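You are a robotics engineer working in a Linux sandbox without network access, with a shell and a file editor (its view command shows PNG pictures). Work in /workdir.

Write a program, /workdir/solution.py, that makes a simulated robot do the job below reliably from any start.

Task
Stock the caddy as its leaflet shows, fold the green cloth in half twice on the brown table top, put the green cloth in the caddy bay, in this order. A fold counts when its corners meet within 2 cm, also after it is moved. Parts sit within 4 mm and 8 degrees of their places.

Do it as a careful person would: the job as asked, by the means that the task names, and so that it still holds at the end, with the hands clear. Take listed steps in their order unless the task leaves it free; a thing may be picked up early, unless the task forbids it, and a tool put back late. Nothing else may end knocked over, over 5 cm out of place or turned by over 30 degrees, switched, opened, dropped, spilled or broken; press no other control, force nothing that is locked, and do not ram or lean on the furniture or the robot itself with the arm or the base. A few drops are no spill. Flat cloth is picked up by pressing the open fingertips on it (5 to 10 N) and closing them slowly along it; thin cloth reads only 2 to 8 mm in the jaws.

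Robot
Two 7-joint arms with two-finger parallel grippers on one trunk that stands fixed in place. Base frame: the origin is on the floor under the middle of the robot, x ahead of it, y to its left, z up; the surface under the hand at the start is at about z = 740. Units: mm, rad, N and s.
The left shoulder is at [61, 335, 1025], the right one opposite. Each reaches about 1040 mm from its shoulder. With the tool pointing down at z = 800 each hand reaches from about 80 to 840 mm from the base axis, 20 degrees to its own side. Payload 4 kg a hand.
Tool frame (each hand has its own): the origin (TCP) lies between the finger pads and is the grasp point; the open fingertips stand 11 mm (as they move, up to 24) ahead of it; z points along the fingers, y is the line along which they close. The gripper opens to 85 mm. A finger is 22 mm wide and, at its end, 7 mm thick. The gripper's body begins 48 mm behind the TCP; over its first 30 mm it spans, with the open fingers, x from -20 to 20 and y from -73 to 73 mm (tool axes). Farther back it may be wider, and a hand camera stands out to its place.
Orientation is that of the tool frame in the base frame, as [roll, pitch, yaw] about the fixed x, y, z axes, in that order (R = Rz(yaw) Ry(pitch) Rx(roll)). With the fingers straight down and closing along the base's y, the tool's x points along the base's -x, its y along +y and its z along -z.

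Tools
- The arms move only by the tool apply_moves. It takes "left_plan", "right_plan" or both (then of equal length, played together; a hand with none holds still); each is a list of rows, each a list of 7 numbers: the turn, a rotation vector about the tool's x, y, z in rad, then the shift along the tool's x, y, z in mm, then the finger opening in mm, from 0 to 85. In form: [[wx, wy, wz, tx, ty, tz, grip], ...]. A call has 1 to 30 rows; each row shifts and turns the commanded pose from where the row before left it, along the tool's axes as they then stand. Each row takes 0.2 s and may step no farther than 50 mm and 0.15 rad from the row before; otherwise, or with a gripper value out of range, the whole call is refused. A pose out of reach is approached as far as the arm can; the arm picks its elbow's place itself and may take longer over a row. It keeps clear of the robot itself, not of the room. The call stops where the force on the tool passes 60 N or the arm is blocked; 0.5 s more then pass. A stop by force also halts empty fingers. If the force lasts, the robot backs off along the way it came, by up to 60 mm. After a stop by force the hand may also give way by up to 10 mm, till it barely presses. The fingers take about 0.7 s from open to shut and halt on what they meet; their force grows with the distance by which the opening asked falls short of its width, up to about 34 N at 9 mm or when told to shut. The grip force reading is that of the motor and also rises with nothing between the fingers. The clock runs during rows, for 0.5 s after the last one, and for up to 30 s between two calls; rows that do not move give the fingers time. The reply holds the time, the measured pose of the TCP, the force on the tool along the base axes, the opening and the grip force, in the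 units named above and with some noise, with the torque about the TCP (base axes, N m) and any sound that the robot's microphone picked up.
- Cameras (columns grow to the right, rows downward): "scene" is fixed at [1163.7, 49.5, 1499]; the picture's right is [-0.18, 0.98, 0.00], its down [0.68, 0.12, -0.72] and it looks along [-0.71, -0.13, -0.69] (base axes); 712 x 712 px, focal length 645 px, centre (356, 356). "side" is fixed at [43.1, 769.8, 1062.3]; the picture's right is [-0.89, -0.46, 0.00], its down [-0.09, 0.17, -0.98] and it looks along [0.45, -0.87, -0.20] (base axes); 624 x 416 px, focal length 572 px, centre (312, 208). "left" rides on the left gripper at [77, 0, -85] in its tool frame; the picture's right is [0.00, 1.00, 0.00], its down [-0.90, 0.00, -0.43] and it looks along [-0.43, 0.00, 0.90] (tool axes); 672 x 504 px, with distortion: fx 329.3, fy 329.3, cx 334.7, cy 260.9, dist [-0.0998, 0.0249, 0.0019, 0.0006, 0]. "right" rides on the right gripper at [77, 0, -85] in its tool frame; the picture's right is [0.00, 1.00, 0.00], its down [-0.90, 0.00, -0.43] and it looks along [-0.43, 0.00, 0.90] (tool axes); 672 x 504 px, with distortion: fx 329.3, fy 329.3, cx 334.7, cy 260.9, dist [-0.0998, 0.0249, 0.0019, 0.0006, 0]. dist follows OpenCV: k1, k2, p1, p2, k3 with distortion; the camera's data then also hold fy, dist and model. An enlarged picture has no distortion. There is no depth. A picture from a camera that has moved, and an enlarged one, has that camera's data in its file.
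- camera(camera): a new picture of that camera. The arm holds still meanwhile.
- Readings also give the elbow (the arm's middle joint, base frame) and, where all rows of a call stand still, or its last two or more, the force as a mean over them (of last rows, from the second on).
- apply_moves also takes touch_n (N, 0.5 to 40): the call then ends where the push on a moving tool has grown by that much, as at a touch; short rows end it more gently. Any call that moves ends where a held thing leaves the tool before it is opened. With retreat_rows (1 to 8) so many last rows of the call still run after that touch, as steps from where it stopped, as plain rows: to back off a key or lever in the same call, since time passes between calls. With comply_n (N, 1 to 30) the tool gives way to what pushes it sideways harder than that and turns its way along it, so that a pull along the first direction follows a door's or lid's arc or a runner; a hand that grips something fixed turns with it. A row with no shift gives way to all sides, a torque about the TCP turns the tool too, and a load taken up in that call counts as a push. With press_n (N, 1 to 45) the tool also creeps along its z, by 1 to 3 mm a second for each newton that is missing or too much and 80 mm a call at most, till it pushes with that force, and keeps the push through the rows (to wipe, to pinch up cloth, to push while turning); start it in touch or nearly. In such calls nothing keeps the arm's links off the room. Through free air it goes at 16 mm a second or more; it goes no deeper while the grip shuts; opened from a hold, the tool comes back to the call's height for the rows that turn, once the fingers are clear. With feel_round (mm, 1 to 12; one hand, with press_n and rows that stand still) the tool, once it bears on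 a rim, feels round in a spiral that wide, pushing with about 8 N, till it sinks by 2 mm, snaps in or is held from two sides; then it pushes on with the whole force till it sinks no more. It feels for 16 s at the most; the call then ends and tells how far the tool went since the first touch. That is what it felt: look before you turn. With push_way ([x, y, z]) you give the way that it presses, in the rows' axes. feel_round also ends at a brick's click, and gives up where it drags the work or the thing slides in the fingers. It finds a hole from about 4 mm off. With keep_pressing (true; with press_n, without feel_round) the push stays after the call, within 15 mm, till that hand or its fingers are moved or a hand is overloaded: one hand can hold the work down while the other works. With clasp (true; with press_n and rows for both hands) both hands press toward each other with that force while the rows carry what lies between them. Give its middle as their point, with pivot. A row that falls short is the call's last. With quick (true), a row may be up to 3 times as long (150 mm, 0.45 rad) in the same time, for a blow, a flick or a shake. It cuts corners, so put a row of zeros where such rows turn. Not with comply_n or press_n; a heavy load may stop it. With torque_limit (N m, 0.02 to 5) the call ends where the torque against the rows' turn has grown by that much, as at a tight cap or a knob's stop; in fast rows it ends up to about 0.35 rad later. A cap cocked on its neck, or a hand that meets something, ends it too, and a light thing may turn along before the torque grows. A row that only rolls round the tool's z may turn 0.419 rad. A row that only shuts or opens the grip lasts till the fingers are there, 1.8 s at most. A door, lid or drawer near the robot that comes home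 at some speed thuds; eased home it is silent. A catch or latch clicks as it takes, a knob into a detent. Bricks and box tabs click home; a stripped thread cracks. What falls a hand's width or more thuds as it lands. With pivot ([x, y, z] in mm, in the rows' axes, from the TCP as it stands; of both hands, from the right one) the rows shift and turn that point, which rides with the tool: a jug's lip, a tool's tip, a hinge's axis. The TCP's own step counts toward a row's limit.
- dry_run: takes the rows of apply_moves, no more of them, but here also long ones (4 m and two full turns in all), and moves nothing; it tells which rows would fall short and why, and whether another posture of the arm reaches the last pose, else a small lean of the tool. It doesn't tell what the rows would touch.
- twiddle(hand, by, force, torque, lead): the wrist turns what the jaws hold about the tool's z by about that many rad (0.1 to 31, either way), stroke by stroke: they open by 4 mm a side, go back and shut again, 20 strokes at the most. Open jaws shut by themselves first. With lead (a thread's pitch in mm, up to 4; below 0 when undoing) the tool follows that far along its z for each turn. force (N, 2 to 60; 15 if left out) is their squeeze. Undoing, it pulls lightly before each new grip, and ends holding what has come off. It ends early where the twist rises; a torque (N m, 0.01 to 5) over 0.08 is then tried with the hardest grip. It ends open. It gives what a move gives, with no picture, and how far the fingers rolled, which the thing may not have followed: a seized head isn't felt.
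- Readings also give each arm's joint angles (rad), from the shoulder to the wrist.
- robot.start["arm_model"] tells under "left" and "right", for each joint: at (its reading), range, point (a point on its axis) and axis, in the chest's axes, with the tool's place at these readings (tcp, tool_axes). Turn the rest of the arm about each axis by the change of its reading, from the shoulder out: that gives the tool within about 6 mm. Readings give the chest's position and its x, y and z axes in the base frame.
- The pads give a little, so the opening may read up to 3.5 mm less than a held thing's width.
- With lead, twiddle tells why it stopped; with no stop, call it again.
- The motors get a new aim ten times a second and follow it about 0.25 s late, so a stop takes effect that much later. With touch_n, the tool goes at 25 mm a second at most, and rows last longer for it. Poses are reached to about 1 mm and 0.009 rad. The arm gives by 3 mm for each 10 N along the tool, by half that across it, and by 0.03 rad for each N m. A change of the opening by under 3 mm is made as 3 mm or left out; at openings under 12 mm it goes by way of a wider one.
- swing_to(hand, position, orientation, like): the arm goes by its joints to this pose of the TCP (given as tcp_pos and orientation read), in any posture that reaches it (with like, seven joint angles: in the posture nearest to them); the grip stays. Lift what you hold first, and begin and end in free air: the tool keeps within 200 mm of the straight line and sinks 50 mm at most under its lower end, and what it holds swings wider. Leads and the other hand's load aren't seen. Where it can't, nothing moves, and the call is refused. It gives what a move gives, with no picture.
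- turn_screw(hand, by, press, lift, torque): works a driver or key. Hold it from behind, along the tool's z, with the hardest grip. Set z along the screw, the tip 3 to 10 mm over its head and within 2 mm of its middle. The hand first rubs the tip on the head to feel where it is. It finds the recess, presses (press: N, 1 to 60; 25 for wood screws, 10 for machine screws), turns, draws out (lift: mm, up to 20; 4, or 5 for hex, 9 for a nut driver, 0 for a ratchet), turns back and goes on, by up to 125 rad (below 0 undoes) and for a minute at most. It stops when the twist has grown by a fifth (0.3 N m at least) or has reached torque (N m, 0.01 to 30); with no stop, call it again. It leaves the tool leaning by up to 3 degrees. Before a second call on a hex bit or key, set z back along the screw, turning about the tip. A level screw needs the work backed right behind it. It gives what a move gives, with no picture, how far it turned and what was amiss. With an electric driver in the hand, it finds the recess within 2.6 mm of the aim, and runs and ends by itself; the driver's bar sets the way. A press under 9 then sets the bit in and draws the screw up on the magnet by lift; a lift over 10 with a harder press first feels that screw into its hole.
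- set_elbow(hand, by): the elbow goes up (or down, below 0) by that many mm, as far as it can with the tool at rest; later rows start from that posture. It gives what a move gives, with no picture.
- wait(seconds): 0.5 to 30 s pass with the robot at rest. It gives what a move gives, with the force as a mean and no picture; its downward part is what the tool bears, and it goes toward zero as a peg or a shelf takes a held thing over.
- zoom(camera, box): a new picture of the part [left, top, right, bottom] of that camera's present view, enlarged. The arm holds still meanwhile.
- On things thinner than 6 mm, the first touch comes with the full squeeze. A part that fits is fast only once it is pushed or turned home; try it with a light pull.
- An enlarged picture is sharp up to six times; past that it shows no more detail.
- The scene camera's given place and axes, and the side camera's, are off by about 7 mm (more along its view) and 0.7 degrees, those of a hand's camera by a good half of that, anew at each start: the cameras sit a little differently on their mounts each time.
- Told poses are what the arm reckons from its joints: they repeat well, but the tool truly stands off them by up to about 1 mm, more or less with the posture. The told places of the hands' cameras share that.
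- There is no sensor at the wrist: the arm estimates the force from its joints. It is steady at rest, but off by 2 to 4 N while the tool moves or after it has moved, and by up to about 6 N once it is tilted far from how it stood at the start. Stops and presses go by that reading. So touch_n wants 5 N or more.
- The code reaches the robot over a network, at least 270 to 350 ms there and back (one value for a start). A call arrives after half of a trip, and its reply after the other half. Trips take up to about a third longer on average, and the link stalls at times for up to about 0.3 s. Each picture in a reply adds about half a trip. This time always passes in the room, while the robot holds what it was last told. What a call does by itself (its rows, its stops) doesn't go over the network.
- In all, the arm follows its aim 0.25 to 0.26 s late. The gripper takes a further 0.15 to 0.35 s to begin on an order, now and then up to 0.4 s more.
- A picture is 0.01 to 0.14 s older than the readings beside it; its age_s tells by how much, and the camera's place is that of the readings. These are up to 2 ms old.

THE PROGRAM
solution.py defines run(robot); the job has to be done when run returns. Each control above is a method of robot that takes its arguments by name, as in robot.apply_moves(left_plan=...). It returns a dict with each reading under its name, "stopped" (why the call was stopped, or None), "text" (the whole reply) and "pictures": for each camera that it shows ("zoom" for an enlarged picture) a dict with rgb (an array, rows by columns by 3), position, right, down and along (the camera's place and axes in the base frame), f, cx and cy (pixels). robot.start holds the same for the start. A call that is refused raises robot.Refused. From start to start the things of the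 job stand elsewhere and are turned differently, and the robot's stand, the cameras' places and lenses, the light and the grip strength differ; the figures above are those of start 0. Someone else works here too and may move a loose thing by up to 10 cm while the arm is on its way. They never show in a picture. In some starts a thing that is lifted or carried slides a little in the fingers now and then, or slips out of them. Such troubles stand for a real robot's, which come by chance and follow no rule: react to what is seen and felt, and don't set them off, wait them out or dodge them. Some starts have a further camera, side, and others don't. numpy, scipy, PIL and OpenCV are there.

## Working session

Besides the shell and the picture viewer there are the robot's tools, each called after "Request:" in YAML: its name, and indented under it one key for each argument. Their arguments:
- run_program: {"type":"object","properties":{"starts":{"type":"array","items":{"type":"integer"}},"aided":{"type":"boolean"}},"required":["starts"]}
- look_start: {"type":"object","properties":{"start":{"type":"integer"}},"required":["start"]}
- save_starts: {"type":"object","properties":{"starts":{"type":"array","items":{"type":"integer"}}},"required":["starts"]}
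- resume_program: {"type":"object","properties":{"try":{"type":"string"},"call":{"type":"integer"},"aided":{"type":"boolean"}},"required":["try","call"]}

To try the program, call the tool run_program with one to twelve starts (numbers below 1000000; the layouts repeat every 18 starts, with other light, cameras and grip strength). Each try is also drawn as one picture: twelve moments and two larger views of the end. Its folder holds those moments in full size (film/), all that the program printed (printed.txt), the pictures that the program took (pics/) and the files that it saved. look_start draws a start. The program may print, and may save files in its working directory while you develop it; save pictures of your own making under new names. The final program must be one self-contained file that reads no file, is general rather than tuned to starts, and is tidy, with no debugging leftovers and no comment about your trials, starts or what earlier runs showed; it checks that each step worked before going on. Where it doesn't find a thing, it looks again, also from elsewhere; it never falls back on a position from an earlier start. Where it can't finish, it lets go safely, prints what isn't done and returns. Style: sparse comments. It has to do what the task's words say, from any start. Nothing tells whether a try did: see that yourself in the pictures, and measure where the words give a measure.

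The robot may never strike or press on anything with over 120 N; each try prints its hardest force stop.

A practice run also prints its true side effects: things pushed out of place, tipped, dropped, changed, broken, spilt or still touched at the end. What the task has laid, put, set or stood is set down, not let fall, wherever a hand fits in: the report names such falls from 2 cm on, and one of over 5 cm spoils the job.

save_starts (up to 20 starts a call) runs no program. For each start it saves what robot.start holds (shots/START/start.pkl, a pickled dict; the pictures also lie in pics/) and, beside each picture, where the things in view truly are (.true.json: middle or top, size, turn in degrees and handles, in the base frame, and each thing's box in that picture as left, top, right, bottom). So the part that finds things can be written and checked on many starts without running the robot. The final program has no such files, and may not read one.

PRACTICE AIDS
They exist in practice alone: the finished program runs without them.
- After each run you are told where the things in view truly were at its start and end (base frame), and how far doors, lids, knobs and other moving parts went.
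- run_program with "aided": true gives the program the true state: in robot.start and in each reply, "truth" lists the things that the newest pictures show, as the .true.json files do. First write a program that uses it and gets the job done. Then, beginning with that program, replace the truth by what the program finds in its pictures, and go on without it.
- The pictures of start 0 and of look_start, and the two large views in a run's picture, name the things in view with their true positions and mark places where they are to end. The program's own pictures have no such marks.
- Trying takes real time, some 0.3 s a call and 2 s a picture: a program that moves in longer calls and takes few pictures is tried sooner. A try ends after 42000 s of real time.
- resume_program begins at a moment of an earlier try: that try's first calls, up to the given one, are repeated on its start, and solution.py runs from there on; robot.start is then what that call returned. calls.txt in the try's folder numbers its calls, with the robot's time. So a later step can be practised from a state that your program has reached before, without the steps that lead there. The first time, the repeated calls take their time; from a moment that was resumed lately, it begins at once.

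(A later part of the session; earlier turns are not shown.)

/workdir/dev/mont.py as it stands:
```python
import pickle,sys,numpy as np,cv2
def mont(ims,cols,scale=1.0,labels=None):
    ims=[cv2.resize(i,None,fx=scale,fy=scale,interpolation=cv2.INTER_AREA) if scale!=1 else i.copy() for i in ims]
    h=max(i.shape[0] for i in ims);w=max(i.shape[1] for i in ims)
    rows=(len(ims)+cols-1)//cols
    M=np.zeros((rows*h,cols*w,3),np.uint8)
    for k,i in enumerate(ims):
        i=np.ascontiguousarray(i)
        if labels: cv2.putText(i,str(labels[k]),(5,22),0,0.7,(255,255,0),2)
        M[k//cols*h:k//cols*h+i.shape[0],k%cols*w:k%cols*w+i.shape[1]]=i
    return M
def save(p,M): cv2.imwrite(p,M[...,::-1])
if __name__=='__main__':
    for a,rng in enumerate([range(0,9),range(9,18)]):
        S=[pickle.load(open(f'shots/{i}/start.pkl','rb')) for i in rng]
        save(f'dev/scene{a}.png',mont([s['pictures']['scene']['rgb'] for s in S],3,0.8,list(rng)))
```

View /workdir/dev/scene0.png

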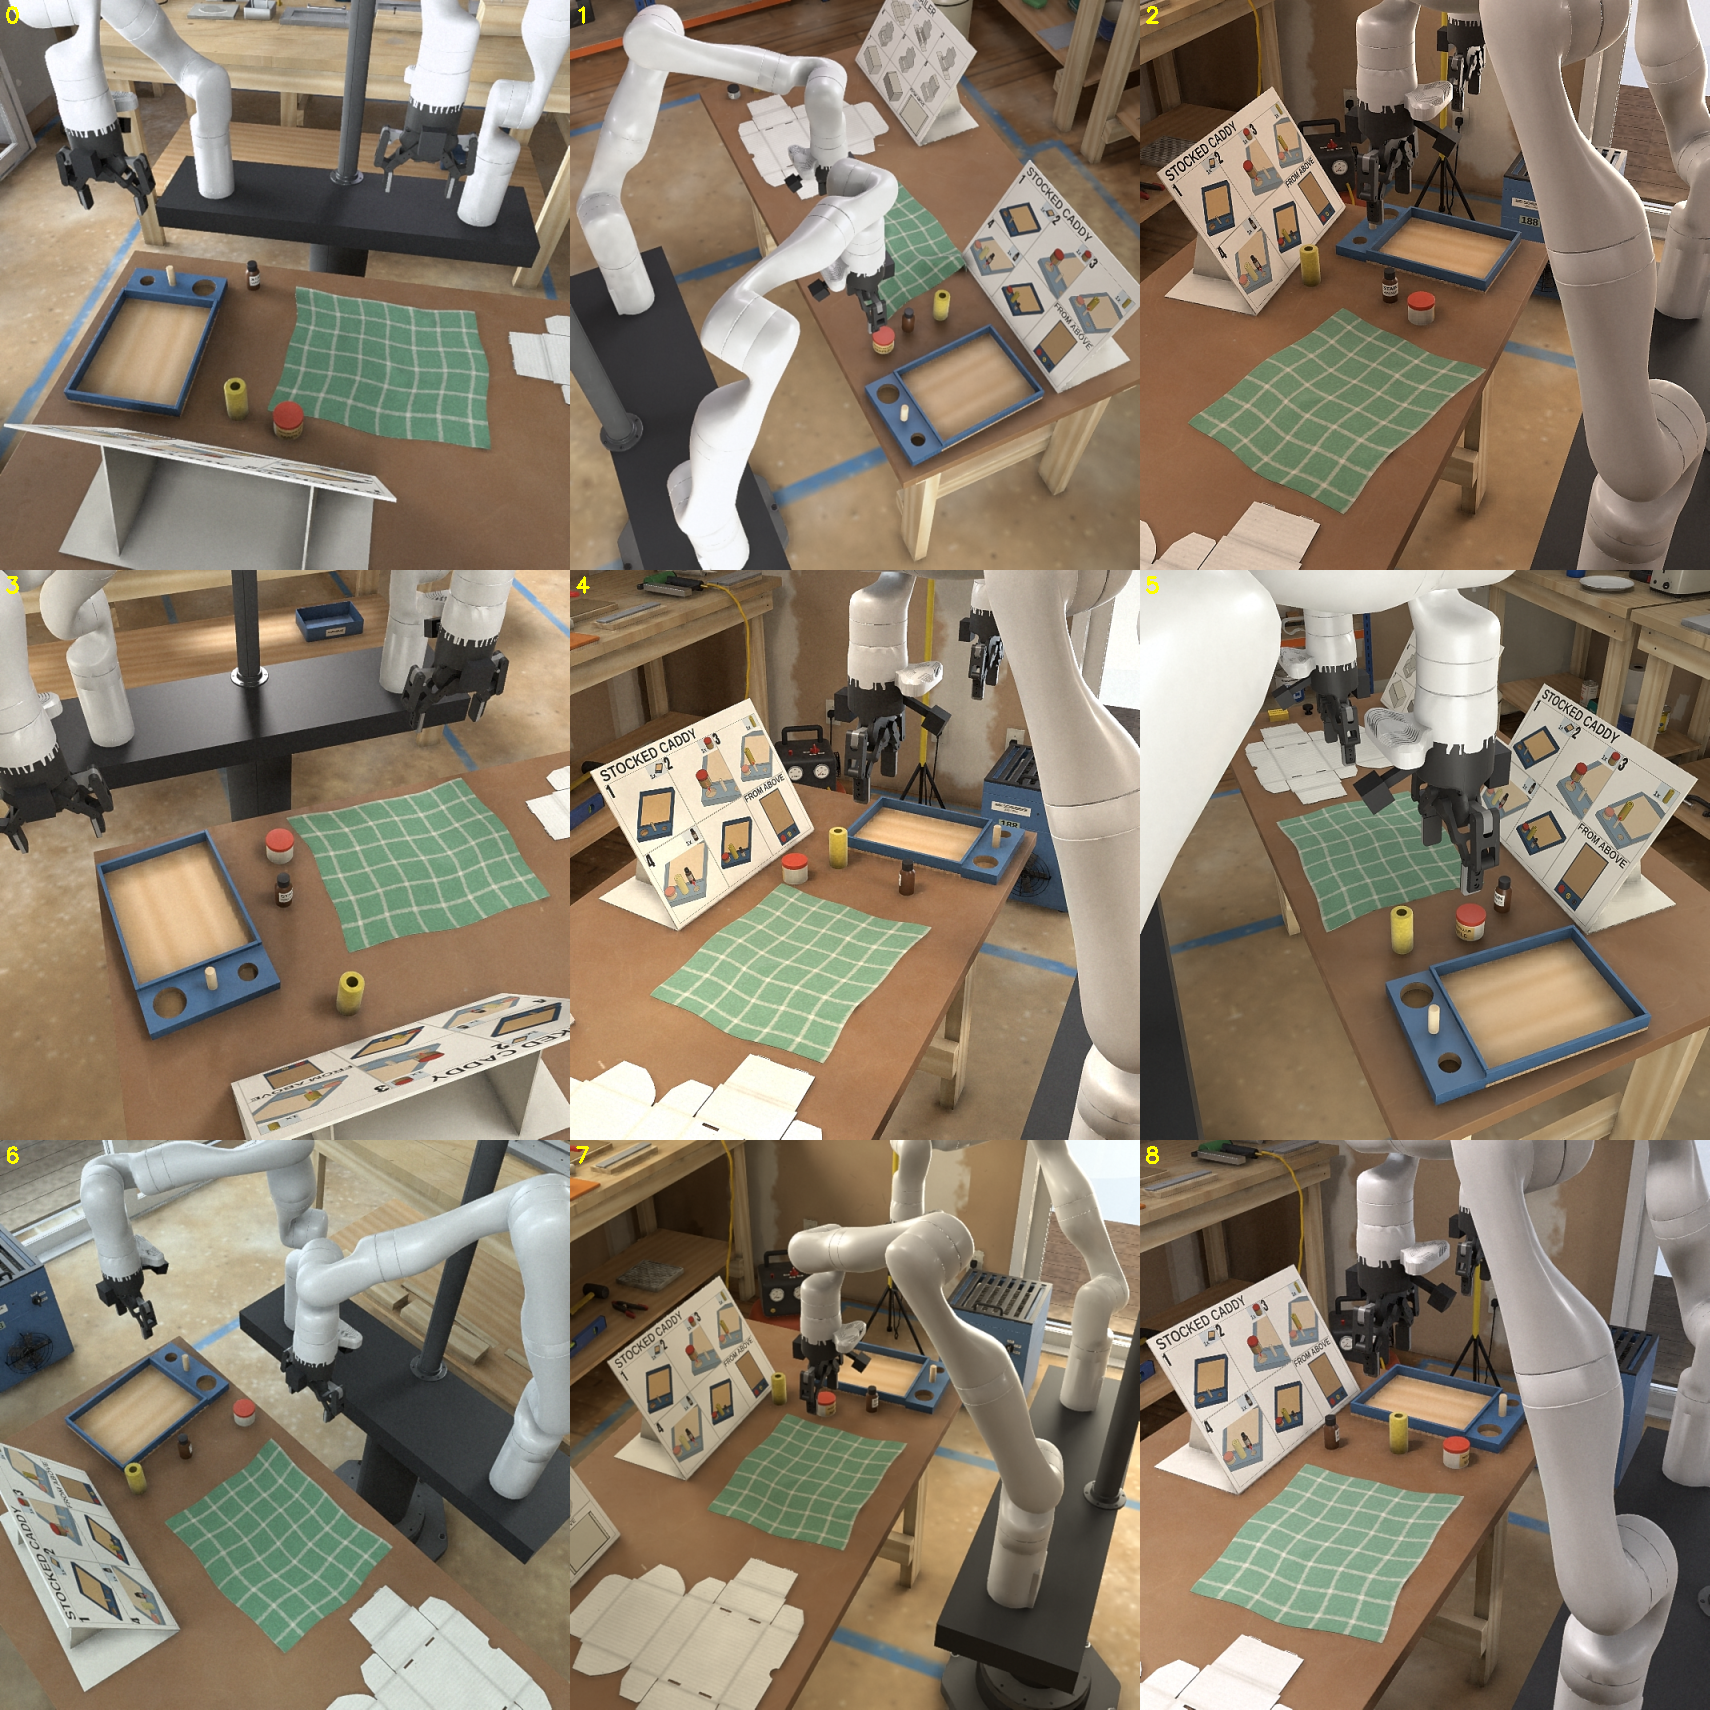

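View /workdir/dev/scene1.png

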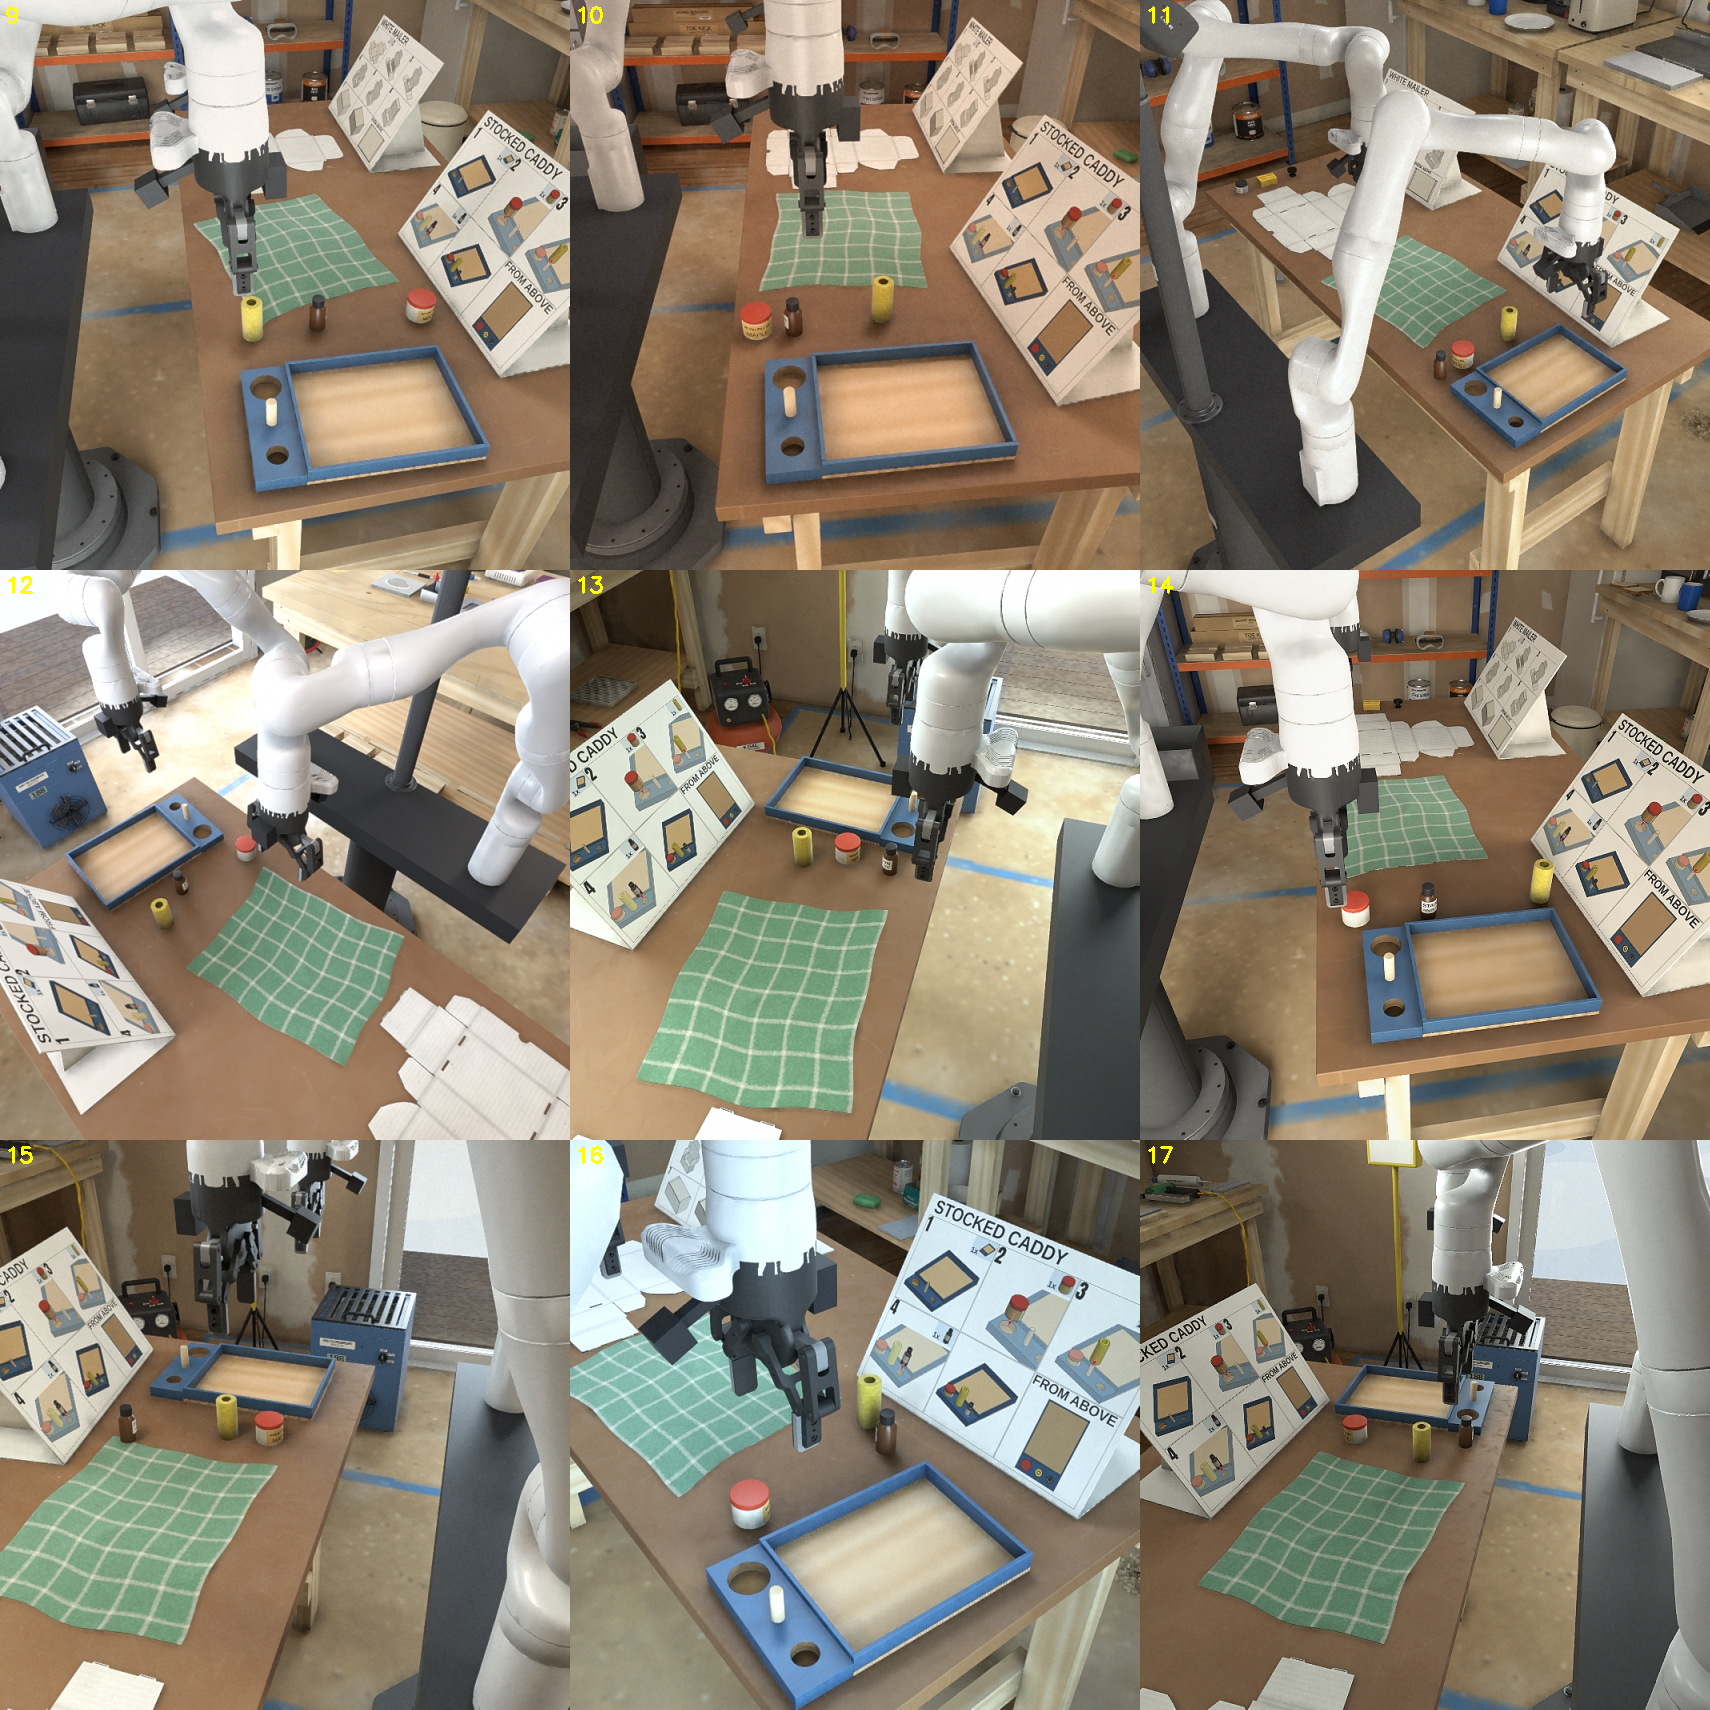

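```bash
cd /workdir; cat > dev/tab.py <<'E'
import json,glob,pickle,numpy as np
for i in range(18):
    T={}
    for f in sorted(glob.glob(f'shots/{i}/pics/*.true.json')):
        for t in json.load(open(f))['things']: T[t['name']]=t
    s=pickle.load(open(f'shots/{i}/start.pkl','rb'))
    print(i,list(s['pictures']),s['left_tcp_pos'],s['right_tcp_pos'],s['chest position'],s['left_orientation'],s['right_orientation'])
    for n in ['blue caddy','filler tub','roller sleeve','stain bottle']:
        t=T.get(n); print('    ',n,t and (t['centre'],t['size'],t['yaw']),end='')
    print()
    t=T['green cloth'];c=np.array(t['own_corners']);print('    cloth',t['own_corners'],np.linalg.norm(c-np.roll(c,1,0),axis=1).round())
    print('    ',T['brown table top']['top'],T['brown table top']['yaw'],T['caddy bay']['top'],[ (n,T[n].get('centre')) for n in T if 'mailer' not in n and n not in ['blue caddy','filler tub','roller sleeve','stain bottle','green cloth','brown table top','caddy bay']])
E
python3 dev/tab.py
python3 -c "
import sys; sys.path.insert(0,'dev')
from mont import *
S=[pickle.load(open(f'shots/{i}/start.pkl','rb')) for i in range(18)]
save('dev/right.png',mont([s['pictures']['right']['rgb'] for s in S],4,0.65,list(range(18))))
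save('dev/left.png',mont([s['pictures']['left']['rgb'] for s in S],4,0.65,list(range(18))))
"
```

```text
0 ['scene', 'right', 'left', 'side'] [440.1, 132.9, 1047.4] [520.9, -349.9, 1010.4] [0.0, 0.2, 1024.8] [-3.141, 0.0, 3.142] [3.142, 0.002, -3.141]
     blue caddy ([570.0, -308.0, 773.0], [200.0, 325.0, 67.0], -90.0)     filler tub ([717.0, -26.0, 761.0], [49.0, 49.0, 42.0], 116.0)     roller sleeve ([703.0, -115.0, 778.0], [35.0, 33.0, 76.0], -26.0)     stain bottle ([401.0, -156.0, 773.0], [29.0, 29.0, 66.0], 150.0)
    cloth [[386.0, -67.0, 741.0], [691.0, -67.0, 741.0], [699.0, 298.0, 741.0], [394.0, 298.0, 741.0]] [365. 305. 365. 305.]
     [680.0, 225.0, 740.0] -90.0 [605.0, -308.0, 746.0] []
1 ['scene', 'right', 'left', 'side'] [513.4, 178.3, 1006.1] [435.7, -146.8, 1084.2] [-0.2, -0.1, 1024.7] [3.141, 0.0, -3.142] [-3.141, 0.0, 3.14]
     blue caddy ([617.0, -214.0, 773.0], [200.0, 325.0, 67.0], -86.0)     filler tub ([536.0, -36.0, 761.0], [49.0, 49.0, 42.0], -29.0)     roller sleeve ([692.0, -16.0, 778.0], [35.0, 33.0, 76.0], 94.0)     stain bottle ([608.0, -17.0, 773.0], [29.0, 29.0, 66.0], 150.0)
    cloth [[555.0, 15.0, 741.0], [810.0, 69.0, 741.0], [796.0, 417.0, 742.0], [495.0, 374.0, 741.0]] [364. 261. 348. 304.]
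     [780.0, 325.0, 740.0] -90.0 [652.0, -211.0, 746.0] []
2 ['scene', 'right', 'left', 'side'] [451.7, 83.9, 1089.0] [506.3, -384.5, 1058.3] [0.2, -0.0, 1025.0] [-3.14, 0.0, 3.141] [-3.142, 0.001, -3.142]
     blue caddy ([559.0, -338.0, 773.0], [200.0, 325.0, 67.0], 87.0)     filler tub ([486.0, -115.0, 761.0], [49.0, 49.0, 42.0], -24.0)     roller sleeve ([725.0, -141.0, 778.0], [35.0, 33.0, 76.0], 81.0)     stain bottle ([561.0, -146.0, 773.0], [29.0, 29.0, 66.0], -150.0)
    cloth [[332.0, -22.0, 741.0], [630.0, -87.0, 741.0], [716.0, 267.0, 741.0], [418.0, 332.0, 741.0]] [364. 305. 364. 305.]
     [680.0, 225.0, 740.0] -90.0 [524.0, -336.0, 746.0] []
3 ['scene', 'right', 'left', 'side'] [518.2, 166.7, 1015.7] [576.1, -394.7, 998.7] [0.0, 0.1, 1024.8] [-3.14, 0.002, -3.136] [-3.141, 0.0, -3.141]
     blue caddy ([586.0, -272.0, 773.0], [200.0, 325.0, 67.0], 98.0)     filler tub ([480.0, -79.0, 761.0], [49.0, 49.0, 42.0], -69.0)     roller sleeve ([788.0, -63.0, 778.0], [35.0, 33.0, 76.0], -115.0)     stain bottle ([580.0, -102.0, 773.0], [29.0, 29.0, 66.0], 115.0)
    cloth [[400.0, -44.0, 741.0], [705.0, -30.0, 741.0], [697.0, 334.0, 741.0], [393.0, 321.0, 741.0]] [365. 305. 364. 304.]
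     [730.0, 275.0, 740.0] -90.0 [551.0, -276.0, 746.0] []
4 ['scene', 'right', 'left', 'side'] [450.7, 90.9, 1085.2] [453.5, -433.4, 1060.1] [-0.0, -0.1, 1024.8] [3.14, 0.0, -3.141] [-3.14, 0.002, -3.14]
     blue caddy ([513.0, -364.0, 773.0], [200.0, 325.0, 67.0], -91.0)     filler tub ([706.0, -125.0, 761.0], [49.0, 49.0, 42.0], 80.0)     roller sleeve ([653.0, -205.0, 778.0], [35.0, 33.0, 76.0], -27.0)     stain bottle ([496.0, -170.0, 773.0], [29.0, 29.0, 66.0], 81.0)
    cloth [[415.0, -83.0, 741.0], [719.0, -98.0, 741.0], [746.0, 266.0, 741.0], [441.0, 281.0, 741.0]] [365. 304. 365. 305.]
     [680.0, 175.0, 740.0] -90.0 [548.0, -364.0, 746.0] []
5 ['scene', 'right', 'left', 'side'] [506.7, 197.1, 997.4] [485.0, -245.1, 1073.8] [0.0, -0.0, 1024.8] [3.141, 0.004, -3.141] [-3.141, 0.0, -3.142]
     blue caddy ([610.0, -221.0, 773.0], [200.0, 325.0, 67.0], -94.0)     filler tub ([632.0, -48.0, 761.0], [49.0, 49.0, 42.0], -83.0)     roller sleeve ([514.0, -35.0, 778.0], [35.0, 33.0, 76.0], -174.0)     stain bottle ([711.0, -20.0, 773.0], [29.0, 29.0, 66.0], -94.0)
    cloth [[412.0, 51.0, 741.0], [717.0, 53.0, 741.0], [723.0, 418.0, 741.0], [418.0, 415.0, 741.0]] [364. 305. 365. 305.]
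     [730.0, 325.0, 740.0] -90.0 [645.0, -223.0, 746.0] [('leaflet', [905.0, 70.0, 873.0])]
6 ['scene', 'right', 'left', 'side'] [375.8, 17.7, 991.0] [500.3, -379.3, 989.4] [0.1, 0.1, 1024.8] [-3.141, 0.0, 3.14] [-3.14, 0.002, -3.141]
     blue caddy ([521.0, -358.0, 773.0], [200.0, 325.0, 67.0], -84.0)     filler tub ([379.0, -185.0, 761.0], [49.0, 49.0, 42.0], -3.0)     roller sleeve ([668.0, -193.0, 778.0], [35.0, 33.0, 76.0], 33.0)     stain bottle ([540.0, -196.0, 773.0], [29.0, 29.0, 66.0], -97.0)
    cloth [[371.0, -101.0, 741.0], [676.0, -91.0, 741.0], [672.0, 273.0, 741.0], [368.0, 263.0, 741.0]] [364. 305. 364. 304.]
     [680.0, 175.0, 740.0] -90.0 [556.0, -354.0, 746.0] []
7 ['scene', 'right', 'left', 'side'] [497.6, 218.4, 982.2] [496.2, -221.1, 1035.0] [-0.1, -0.0, 1024.9] [-3.142, 0.002, -3.14] [3.14, 0.0, -3.14]
     blue caddy ([538.0, -224.0, 773.0], [200.0, 325.0, 67.0], -89.0)     filler tub ([614.0, -35.0, 761.0], [49.0, 49.0, 42.0], -85.0)     roller sleeve ([734.0, -25.0, 778.0], [35.0, 33.0, 76.0], 23.0)     stain bottle ([514.0, -86.0, 773.0], [29.0, 29.0, 66.0], -84.0)
    cloth [[389.0, 3.0, 741.0], [694.0, 13.0, 741.0], [690.0, 377.0, 741.0], [386.0, 368.0, 741.0]] [365. 305. 364. 304.]
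     [680.0, 325.0, 740.0] -90.0 [573.0, -223.0, 746.0] [('leaflet', [873.0, 107.0, 873.0])]
8 ['scene', 'right', 'left', 'side'] [450.5, 91.1, 1072.9] [508.1, -367.2, 1019.1] [-0.1, 0.1, 1024.8] [-3.141, -0.002, -3.14] [3.142, -0.001, -3.141]
     blue caddy ([556.0, -333.0, 773.0], [200.0, 325.0, 67.0], -90.0)     filler tub ([455.0, -171.0, 761.0], [49.0, 49.0, 42.0], -71.0)     roller sleeve ([569.0, -161.0, 778.0], [35.0, 33.0, 76.0], -18.0)     stain bottle ([690.0, -115.0, 773.0], [29.0, 29.0, 66.0], -45.0)
    cloth [[397.0, -77.0, 741.0], [700.0, -40.0, 741.0], [664.0, 323.0, 741.0], [361.0, 286.0, 741.0]] [365. 305. 365. 305.]
     [680.0, 225.0, 740.0] -90.0 [591.0, -334.0, 746.0] []
9 ['scene', 'right', 'left', 'side'] [456.5, 55.9, 982.8] [441.3, -317.7, 1054.5] [-0.1, -0.2, 1024.8] [3.141, 0.0, -3.14] [-3.141, 0.0, 3.142]
     blue caddy ([604.0, -321.0, 773.0], [200.0, 325.0, 67.0], -92.0)     filler tub ([782.0, -122.0, 761.0], [49.0, 49.0, 42.0], 38.0)     roller sleeve ([479.0, -118.0, 778.0], [35.0, 33.0, 76.0], 3.0)     stain bottle ([594.0, -117.0, 773.0], [29.0, 29.0, 66.0], 131.0)
    cloth [[485.0, -100.0, 741.0], [780.0, -24.0, 741.0], [697.0, 331.0, 741.0], [402.0, 255.0, 741.0]] [365. 305. 365. 305.]
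     [730.0, 225.0, 740.0] -90.0 [639.0, -322.0, 746.0] []
10 ['scene', 'right', 'left', 'side'] [453.2, 77.1, 1070.7] [464.0, -283.8, 1057.1] [-0.1, -0.0, 1024.9] [-3.141, 0.0, 3.142] [-3.142, 0.0, 3.141]
     blue caddy ([553.0, -318.0, 773.0], [200.0, 325.0, 67.0], -89.0)     filler tub ([372.0, -129.0, 761.0], [49.0, 49.0, 42.0], 5.0)     roller sleeve ([582.0, -113.0, 778.0], [35.0, 33.0, 76.0], -75.0)     stain bottle ([433.0, -138.0, 773.0], [29.0, 29.0, 66.0], -106.0)
    cloth [[371.0, -24.0, 741.0], [676.0, -41.0, 741.0], [705.0, 323.0, 741.0], [400.0, 340.0, 741.0]] [365. 305. 365. 305.]
     [680.0, 225.0, 740.0] -90.0 [588.0, -318.0, 746.0] []
11 ['scene', 'right', 'left', 'side'] [375.8, -6.0, 1084.5] [541.3, -418.6, 1010.5] [0.2, -0.1, 1024.8] [3.138, 0.005, -3.139] [3.142, 0.0, 3.141]
     blue caddy ([550.0, -361.0, 773.0], [200.0, 325.0, 67.0], -89.0)     filler tub ([467.0, -205.0, 761.0], [49.0, 49.0, 42.0], -88.0)     roller sleeve ([606.0, -198.0, 778.0], [35.0, 33.0, 76.0], -101.0)     stain bottle ([400.0, -214.0, 773.0], [29.0, 29.0, 66.0], 140.0)
    cloth [[424.0, -119.0, 741.0], [724.0, -66.0, 741.0], [670.0, 294.0, 741.0], [369.0, 242.0, 741.0]] [365. 305. 364. 305.]
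     [680.0, 175.0, 740.0] -90.0 [585.0, -360.0, 746.0] []
12 ['scene', 'right', 'left', 'side'] [534.2, 100.2, 1018.5] [536.8, -324.7, 1001.1] [-0.1, 0.0, 1024.8] [3.14, 0.0, -3.14] [-3.142, 0.0, 3.141]
     blue caddy ([587.0, -319.0, 773.0], [200.0, 325.0, 67.0], -94.0)     filler tub ([425.0, -130.0, 761.0], [49.0, 49.0, 42.0], 13.0)     roller sleeve ([685.0, -116.0, 778.0], [35.0, 33.0, 76.0], 152.0)     stain bottle ([605.0, -159.0, 773.0], [29.0, 29.0, 66.0], -123.0)
    cloth [[426.0, -71.0, 741.0], [722.0, 0.0, 741.0], [646.0, 356.0, 741.0], [349.0, 286.0, 741.0]] [365. 304. 364. 305.]
     [680.0, 225.0, 740.0] -90.0 [622.0, -321.0, 746.0] [('leaflet', [903.0, -122.0, 873.0])]
13 ['scene', 'right', 'left', 'side'] [375.4, 28.8, 1031.5] [508.6, -367.0, 996.1] [0.0, 0.1, 1024.9] [-3.142, 0.0, -3.14] [3.142, 0.002, 3.141]
     blue caddy ([600.0, -366.0, 773.0], [200.0, 325.0, 67.0], -93.0)     filler tub ([566.0, -213.0, 761.0], [49.0, 49.0, 42.0], -97.0)     roller sleeve ([642.0, -174.0, 778.0], [35.0, 33.0, 76.0], 138.0)     stain bottle ([476.0, -199.0, 773.0], [29.0, 29.0, 66.0], 135.0)
    cloth [[454.0, -102.0, 741.0], [756.0, -57.0, 741.0], [711.0, 305.0, 741.0], [409.0, 260.0, 741.0]] [365. 305. 365. 305.]
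     [730.0, 175.0, 740.0] -90.0 [635.0, -368.0, 746.0] []
14 ['scene', 'right', 'left', 'side'] [512.3, 180.8, 1011.8] [481.8, -315.9, 999.8] [0.0, 0.1, 1024.9] [-3.142, 0.0, -3.142] [-3.141, 0.0, -3.141]
     blue caddy ([668.0, -265.0, 773.0], [200.0, 325.0, 67.0], -90.0)     filler tub ([498.0, -110.0, 761.0], [49.0, 49.0, 42.0], -163.0)     roller sleeve ([829.0, -106.0, 778.0], [35.0, 33.0, 76.0], -6.0)     stain bottle ([622.0, -122.0, 773.0], [29.0, 29.0, 66.0], 12.0)
    cloth [[465.0, 0.0, 741.0], [769.0, 27.0, 741.0], [745.0, 391.0, 741.0], [441.0, 364.0, 741.0]] [365. 305. 365. 305.]
     [780.0, 275.0, 740.0] -90.0 [703.0, -266.0, 746.0] []
15 ['scene', 'right', 'left', 'side'] [431.6, 159.1, 1090.5] [458.5, -291.9, 1031.7] [-0.0, -0.0, 1024.8] [-3.14, 0.0, -3.138] [3.141, -0.001, 3.141]
     blue caddy ([571.0, -253.0, 773.0], [200.0, 325.0, 67.0], 90.0)     filler tub ([468.0, -81.0, 761.0], [49.0, 49.0, 42.0], -104.0)     roller sleeve ([541.0, -69.0, 778.0], [35.0, 33.0, 76.0], 39.0)     stain bottle ([703.0, -9.0, 774.0], [29.0, 29.0, 66.0], -43.0)
    cloth [[430.0, -8.0, 741.0], [734.0, -10.0, 741.0], [745.0, 354.0, 741.0], [442.0, 357.0, 741.0]] [365. 304. 364. 303.]
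     [680.0, 275.0, 740.0] -90.0 [536.0, -253.0, 746.0] []
16 ['scene', 'right', 'left', 'side'] [453.3, 82.3, 1039.1] [438.9, -320.1, 1063.2] [0.1, 0.2, 1024.7] [-3.141, 0.0, -3.138] [-3.141, 0.0, -3.141]
     blue caddy ([568.0, -298.0, 773.0], [200.0, 325.0, 67.0], -94.0)     filler tub ([510.0, -130.0, 761.0], [49.0, 49.0, 42.0], 78.0)     roller sleeve ([750.0, -70.0, 778.0], [35.0, 33.0, 76.0], -169.0)     stain bottle ([730.0, -134.0, 773.0], [29.0, 29.0, 66.0], -177.0)
    cloth [[452.0, -43.0, 741.0], [754.0, -1.0, 741.0], [712.0, 361.0, 741.0], [411.0, 318.0, 741.0]] [363. 305. 364. 304.]
     [730.0, 225.0, 740.0] -90.0 [603.0, -301.0, 746.0] []
17 ['scene', 'right', 'left', 'side'] [376.0, 10.0, 1021.6] [477.5, -417.0, 1036.9] [0.0, -0.1, 1025.0] [3.141, 0.0, -3.138] [-3.14, 0.002, -3.14]
     blue caddy ([545.0, -367.0, 773.0], [200.0, 325.0, 67.0], -89.0)     filler tub ([631.0, -197.0, 761.0], [49.0, 49.0, 42.0], 122.0)     roller sleeve ([479.0, -162.0, 778.0], [35.0, 33.0, 76.0], -133.0)     stain bottle ([405.0, -229.0, 773.0], [29.0, 29.0, 66.0], -40.0)
    cloth [[380.0, -107.0, 741.0], [684.0, -132.0, 741.0], [722.0, 231.0, 741.0], [418.0, 255.0, 741.0]] [364. 305. 365. 305.]
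     [680.0, 175.0, 740.0] -90.0 [580.0, -367.0, 746.0] []
```

View /workdir/dev/right.png

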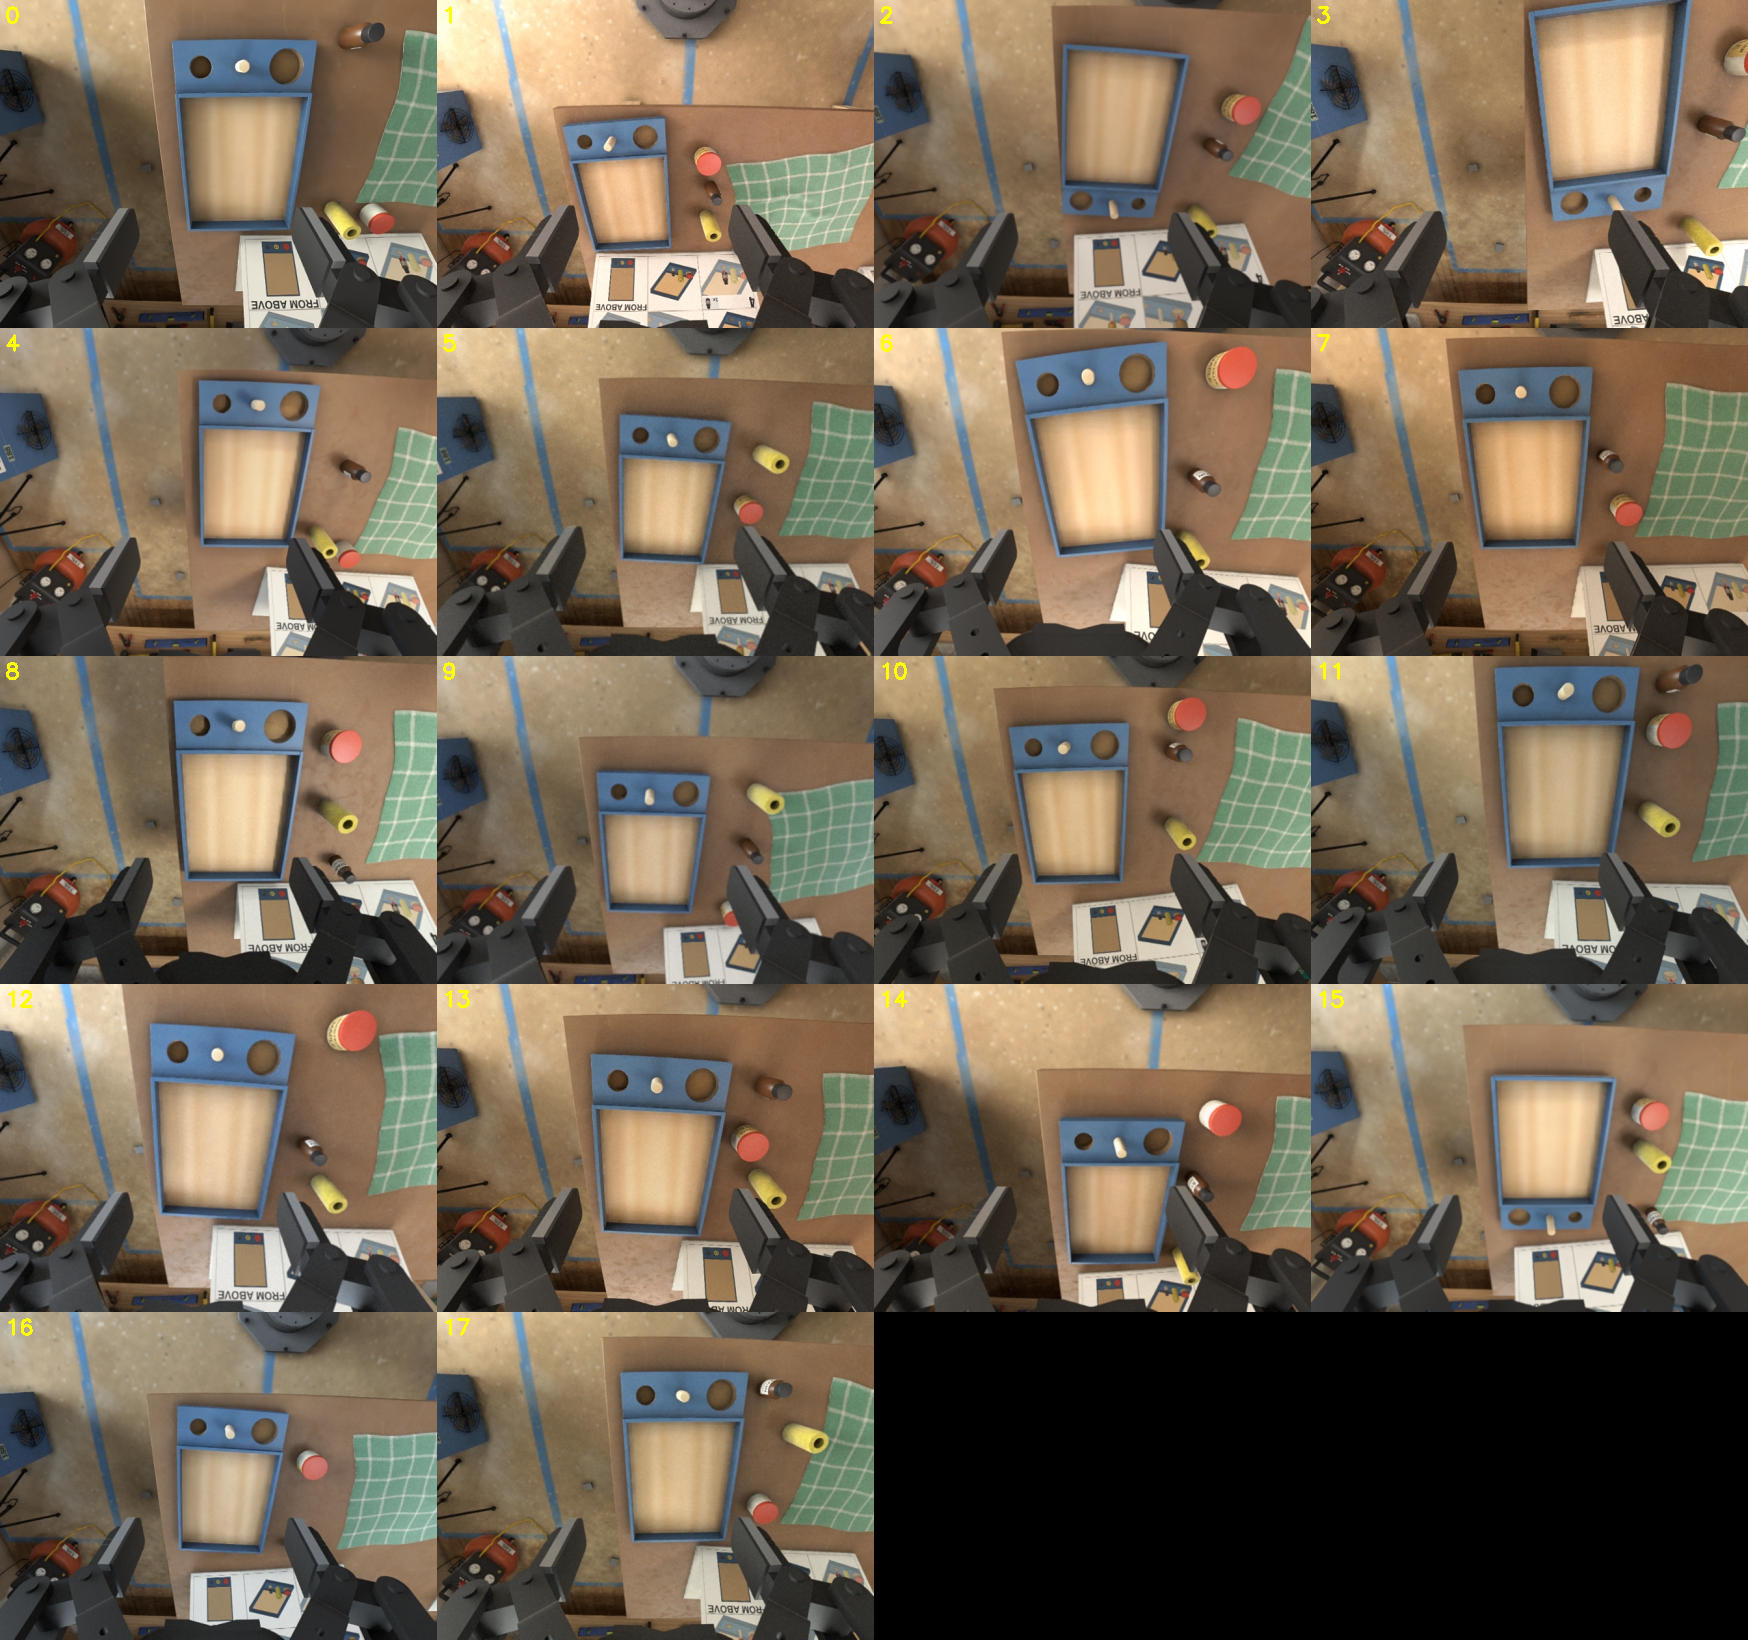

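```bash
cd /workdir; cat > solution.py <<'E'
import numpy as np, pickle
from scipy.spatial.transform import Rotation as Rot
def run(robot):
    r=robot.zoom(camera='scene',box=[350,50,712,480])
    print(r['text']); print({k:(v if k!='rgb' else v.shape) for k,v in r['pictures']['zoom'].items()})
    r=robot.zoom(camera='scene',box=[470,130,712,372])
    r=robot.zoom(camera='scene',box=[350,190,592,432])
    r=robot.zoom(camera='scene',box=[520,280,712,472])
    r=robot.zoom(camera='scene',box=[170,280,430,540])
    r=robot.zoom(camera='right',box=[200,100,500,325])
    print(r['text']); print({k:(v if k!='rgb' else v.shape) for k,v in r['pictures']['zoom'].items()})
    r=robot.apply_moves(right_plan=[[0,0,0,0,0,10,85]])
    print(r['text']); print(r.keys(), r['pictures'].keys())
    print(r.get('truth'))
    r=robot.dry_run(right_plan=[[0,0,0,-400,0,200,85]])
    print(r)
    r=robot.wait(seconds=0.5)
    print(r['text']); print(r.keys(), r['pictures'].keys())
    r=robot.camera(camera='right')
    print(r['text']); print(r.keys(), r['pictures'].keys())
    print([a for a in dir(robot) if not a.startswith('_')])
E
```

```text
(no output)
```

Request:
run_program:
  starts: [16]
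  aided: true

```text
start 16: the program ran to its end; ended at 6 s after 10 calls; force stops 0; side effects: none; picture: runs/002_start16/film.png
truly, at the start (base frame, mm): blue caddy middle [568.0, -298.0, 773.0], turned -94.0 degrees; filler tub middle [510.0, -130.0, 761.0], turned 78.0 degrees; roller sleeve middle [750.0, -70.0, 778.0], turned -169.0 degrees; stain bottle middle [730.0, -134.0, 773.0], turned -177.0 degrees; green cloth middle [586.0, 166.0, 741.0], its own corners [[452.0, -43.0, 741.0], [754.0, -1.0, 741.0], [712.0, 361.0, 741.0], [411.0, 318.0, 741.0]], 100% lying open; brown table top top [730.0, 225.0, 740.0], turned -90.0 degrees; caddy bay top [603.0, -301.0, 746.0], turned -94.0 degrees; white mailer right inner wall middle [540.0, 387.0, 741.0], turned to 0.0 degrees (shut 90.0, open 0.0)
truly, at the end (base frame, mm): blue caddy middle [568.0, -298.0, 773.0], turned -94.0 degrees; filler tub middle [510.0, -130.0, 761.0], turned 78.0 degrees; roller sleeve middle [750.0, -70.0, 778.0], turned -169.0 degrees; stain bottle middle [730.0, -134.0, 773.0], turned -177.0 degrees; green cloth middle [586.0, 166.0, 741.0], its own corners [[452.0, -43.0, 741.0], [754.0, -1.0, 741.0], [712.0, 361.0, 741.0], [411.0, 318.0, 741.0]], 100% lying open; brown table top top [730.0, 225.0, 740.0], turned -90.0 degrees; caddy bay top [603.0, -301.0, 746.0], turned -94.0 degrees; white mailer right inner wall middle [540.0, 387.0, 741.0], turned to 0.0 degrees (shut 90.0, open 0.0)
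truly, parts that move: white mailer right inner wall turns from 90 (shut) to 0 (open) degrees: 0 at the start, 0 to 0 on the way, 0 at the end
filler tub', 'centre': [510.0, -130.0, 761.0], 'size': [49.0, 49.0, 42.0], 'yaw': 78.0, 'tilt': 0, 'foot_top_z': [740.0, 782.0]}, {'name': 'roller sleeve', 'centre': [750.0, -70.0, 778.0], 'size': [35.0, 33.0, 76.0], 'yaw': -169.0, 'tilt': 0, 'foot_top_z': [740.0, 816.0]}, {'name': 'stain bottle', 'centre': [730.0, -134.0, 773.0], 'size': [29.0, 29.0, 66.0], 'yaw': -177.0, 'tilt': 0, 'foot_top_z': [740.0, 806.0]}, {'name': 'green cloth', 'centre': [586.0, 166.0, 741.0], 'corners': [[411.0, 318.0, 741.0], [452.0, -43.0, 741.0], [754.0, -1.0, 741.0], [712.0, 361.0, 741.0]], 'top_z': 743.0, 'own_corners': [[452.0, -43.0, 741.0], [754.0, -1.0, 741.0], [712.0, 361.0, 741.0], [411.0, 318.0, 741.0]], 'lies_open': 1.0}, {'name': 'brown table top', 'top': [730.0, 225.0, 740.0], 'size': [1330.0, 680.0], 'yaw': -90.0}, {'name': 'caddy bay', 'top': [603.0, -301.0, 746.0], 'size': [188.0, 243.0], 'yaw': -94.0}, {'name': 'white mailer right inner wall', 'centre': [540.0, 387.0, 741.0], 'handles': [[540.0, 366.0, 741.0]], 'moves': 'turns', 'axis': [-1.0, 0.0, 0.0], 'pivot': [540.0, 416.0, 741.0], 'now': 0.0, 'shut_open': [90.0, 0.0]}], 'pictures': {}}
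time_s: 5.7
left_tcp_pos: [453.3, 82.3, 1039.1]
left_orientation: [-3.141, 0.0, -3.138]
left_contact_force: [0.0, 0.2, 0.1]
left_mean force: [0.02, 0.03, 0.02]
left_moment: [-0.04, -0.01, 0.01]
left_grip_width: 85.3
left_finger_force: 0.1
left_joint angles: [0.34, 0.407, -0.335, 1.391, 0.134, 1.365, 2.461]
left_elbow: [217.0, 280.0, 1412.0]
right_tcp_pos: [438.6, -320.4, 1053.6]
right_orientation: [-3.141, 0.0, -3.141]
right_contact_force: [2.3, 0.2, 0.5]
right_mean force: [2.58, 0.05, 0.8]
right_moment: [0.08, 0.62, -0.06]
right_grip_width: 85.3
right_finger_force: 0.0
right_joint angles: [-0.899, 0.634, -1.581, 1.611, 0.634, 1.545, 2.436]
right_elbow: [203.0, -527.9, 1368.0]
chest position: [0.1, 0.2, 1024.7]
chest axes: [[1.0, 0.0, 0.0], [0.0, 1.0, 0.0], [0.0, 0.0, 1.0]]
dict_keys(['stopped', 'text', 'time_s', 'left_tcp_pos', 'left_orientation', 'left_contact_force', 'left_mean force', 'left_moment', 'left_grip_width', 'left_finger_force', 'left_joint angles', 'left_elbow', 'right_tcp_pos', 'right_orientation', 'right_contact_force', 'right_mean force', 'right_moment', 'right_grip_width', 'right_finger_force', 'right_joint angles', 'right_elbow', 'chest position', 'chest axes', 'truth', 'pictures']) dict_keys([])
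taken
dict_keys(['stopped', 'text', 'taken', 'truth', 'pictures']) dict_keys(['right'])
['Refused', 'start']
```

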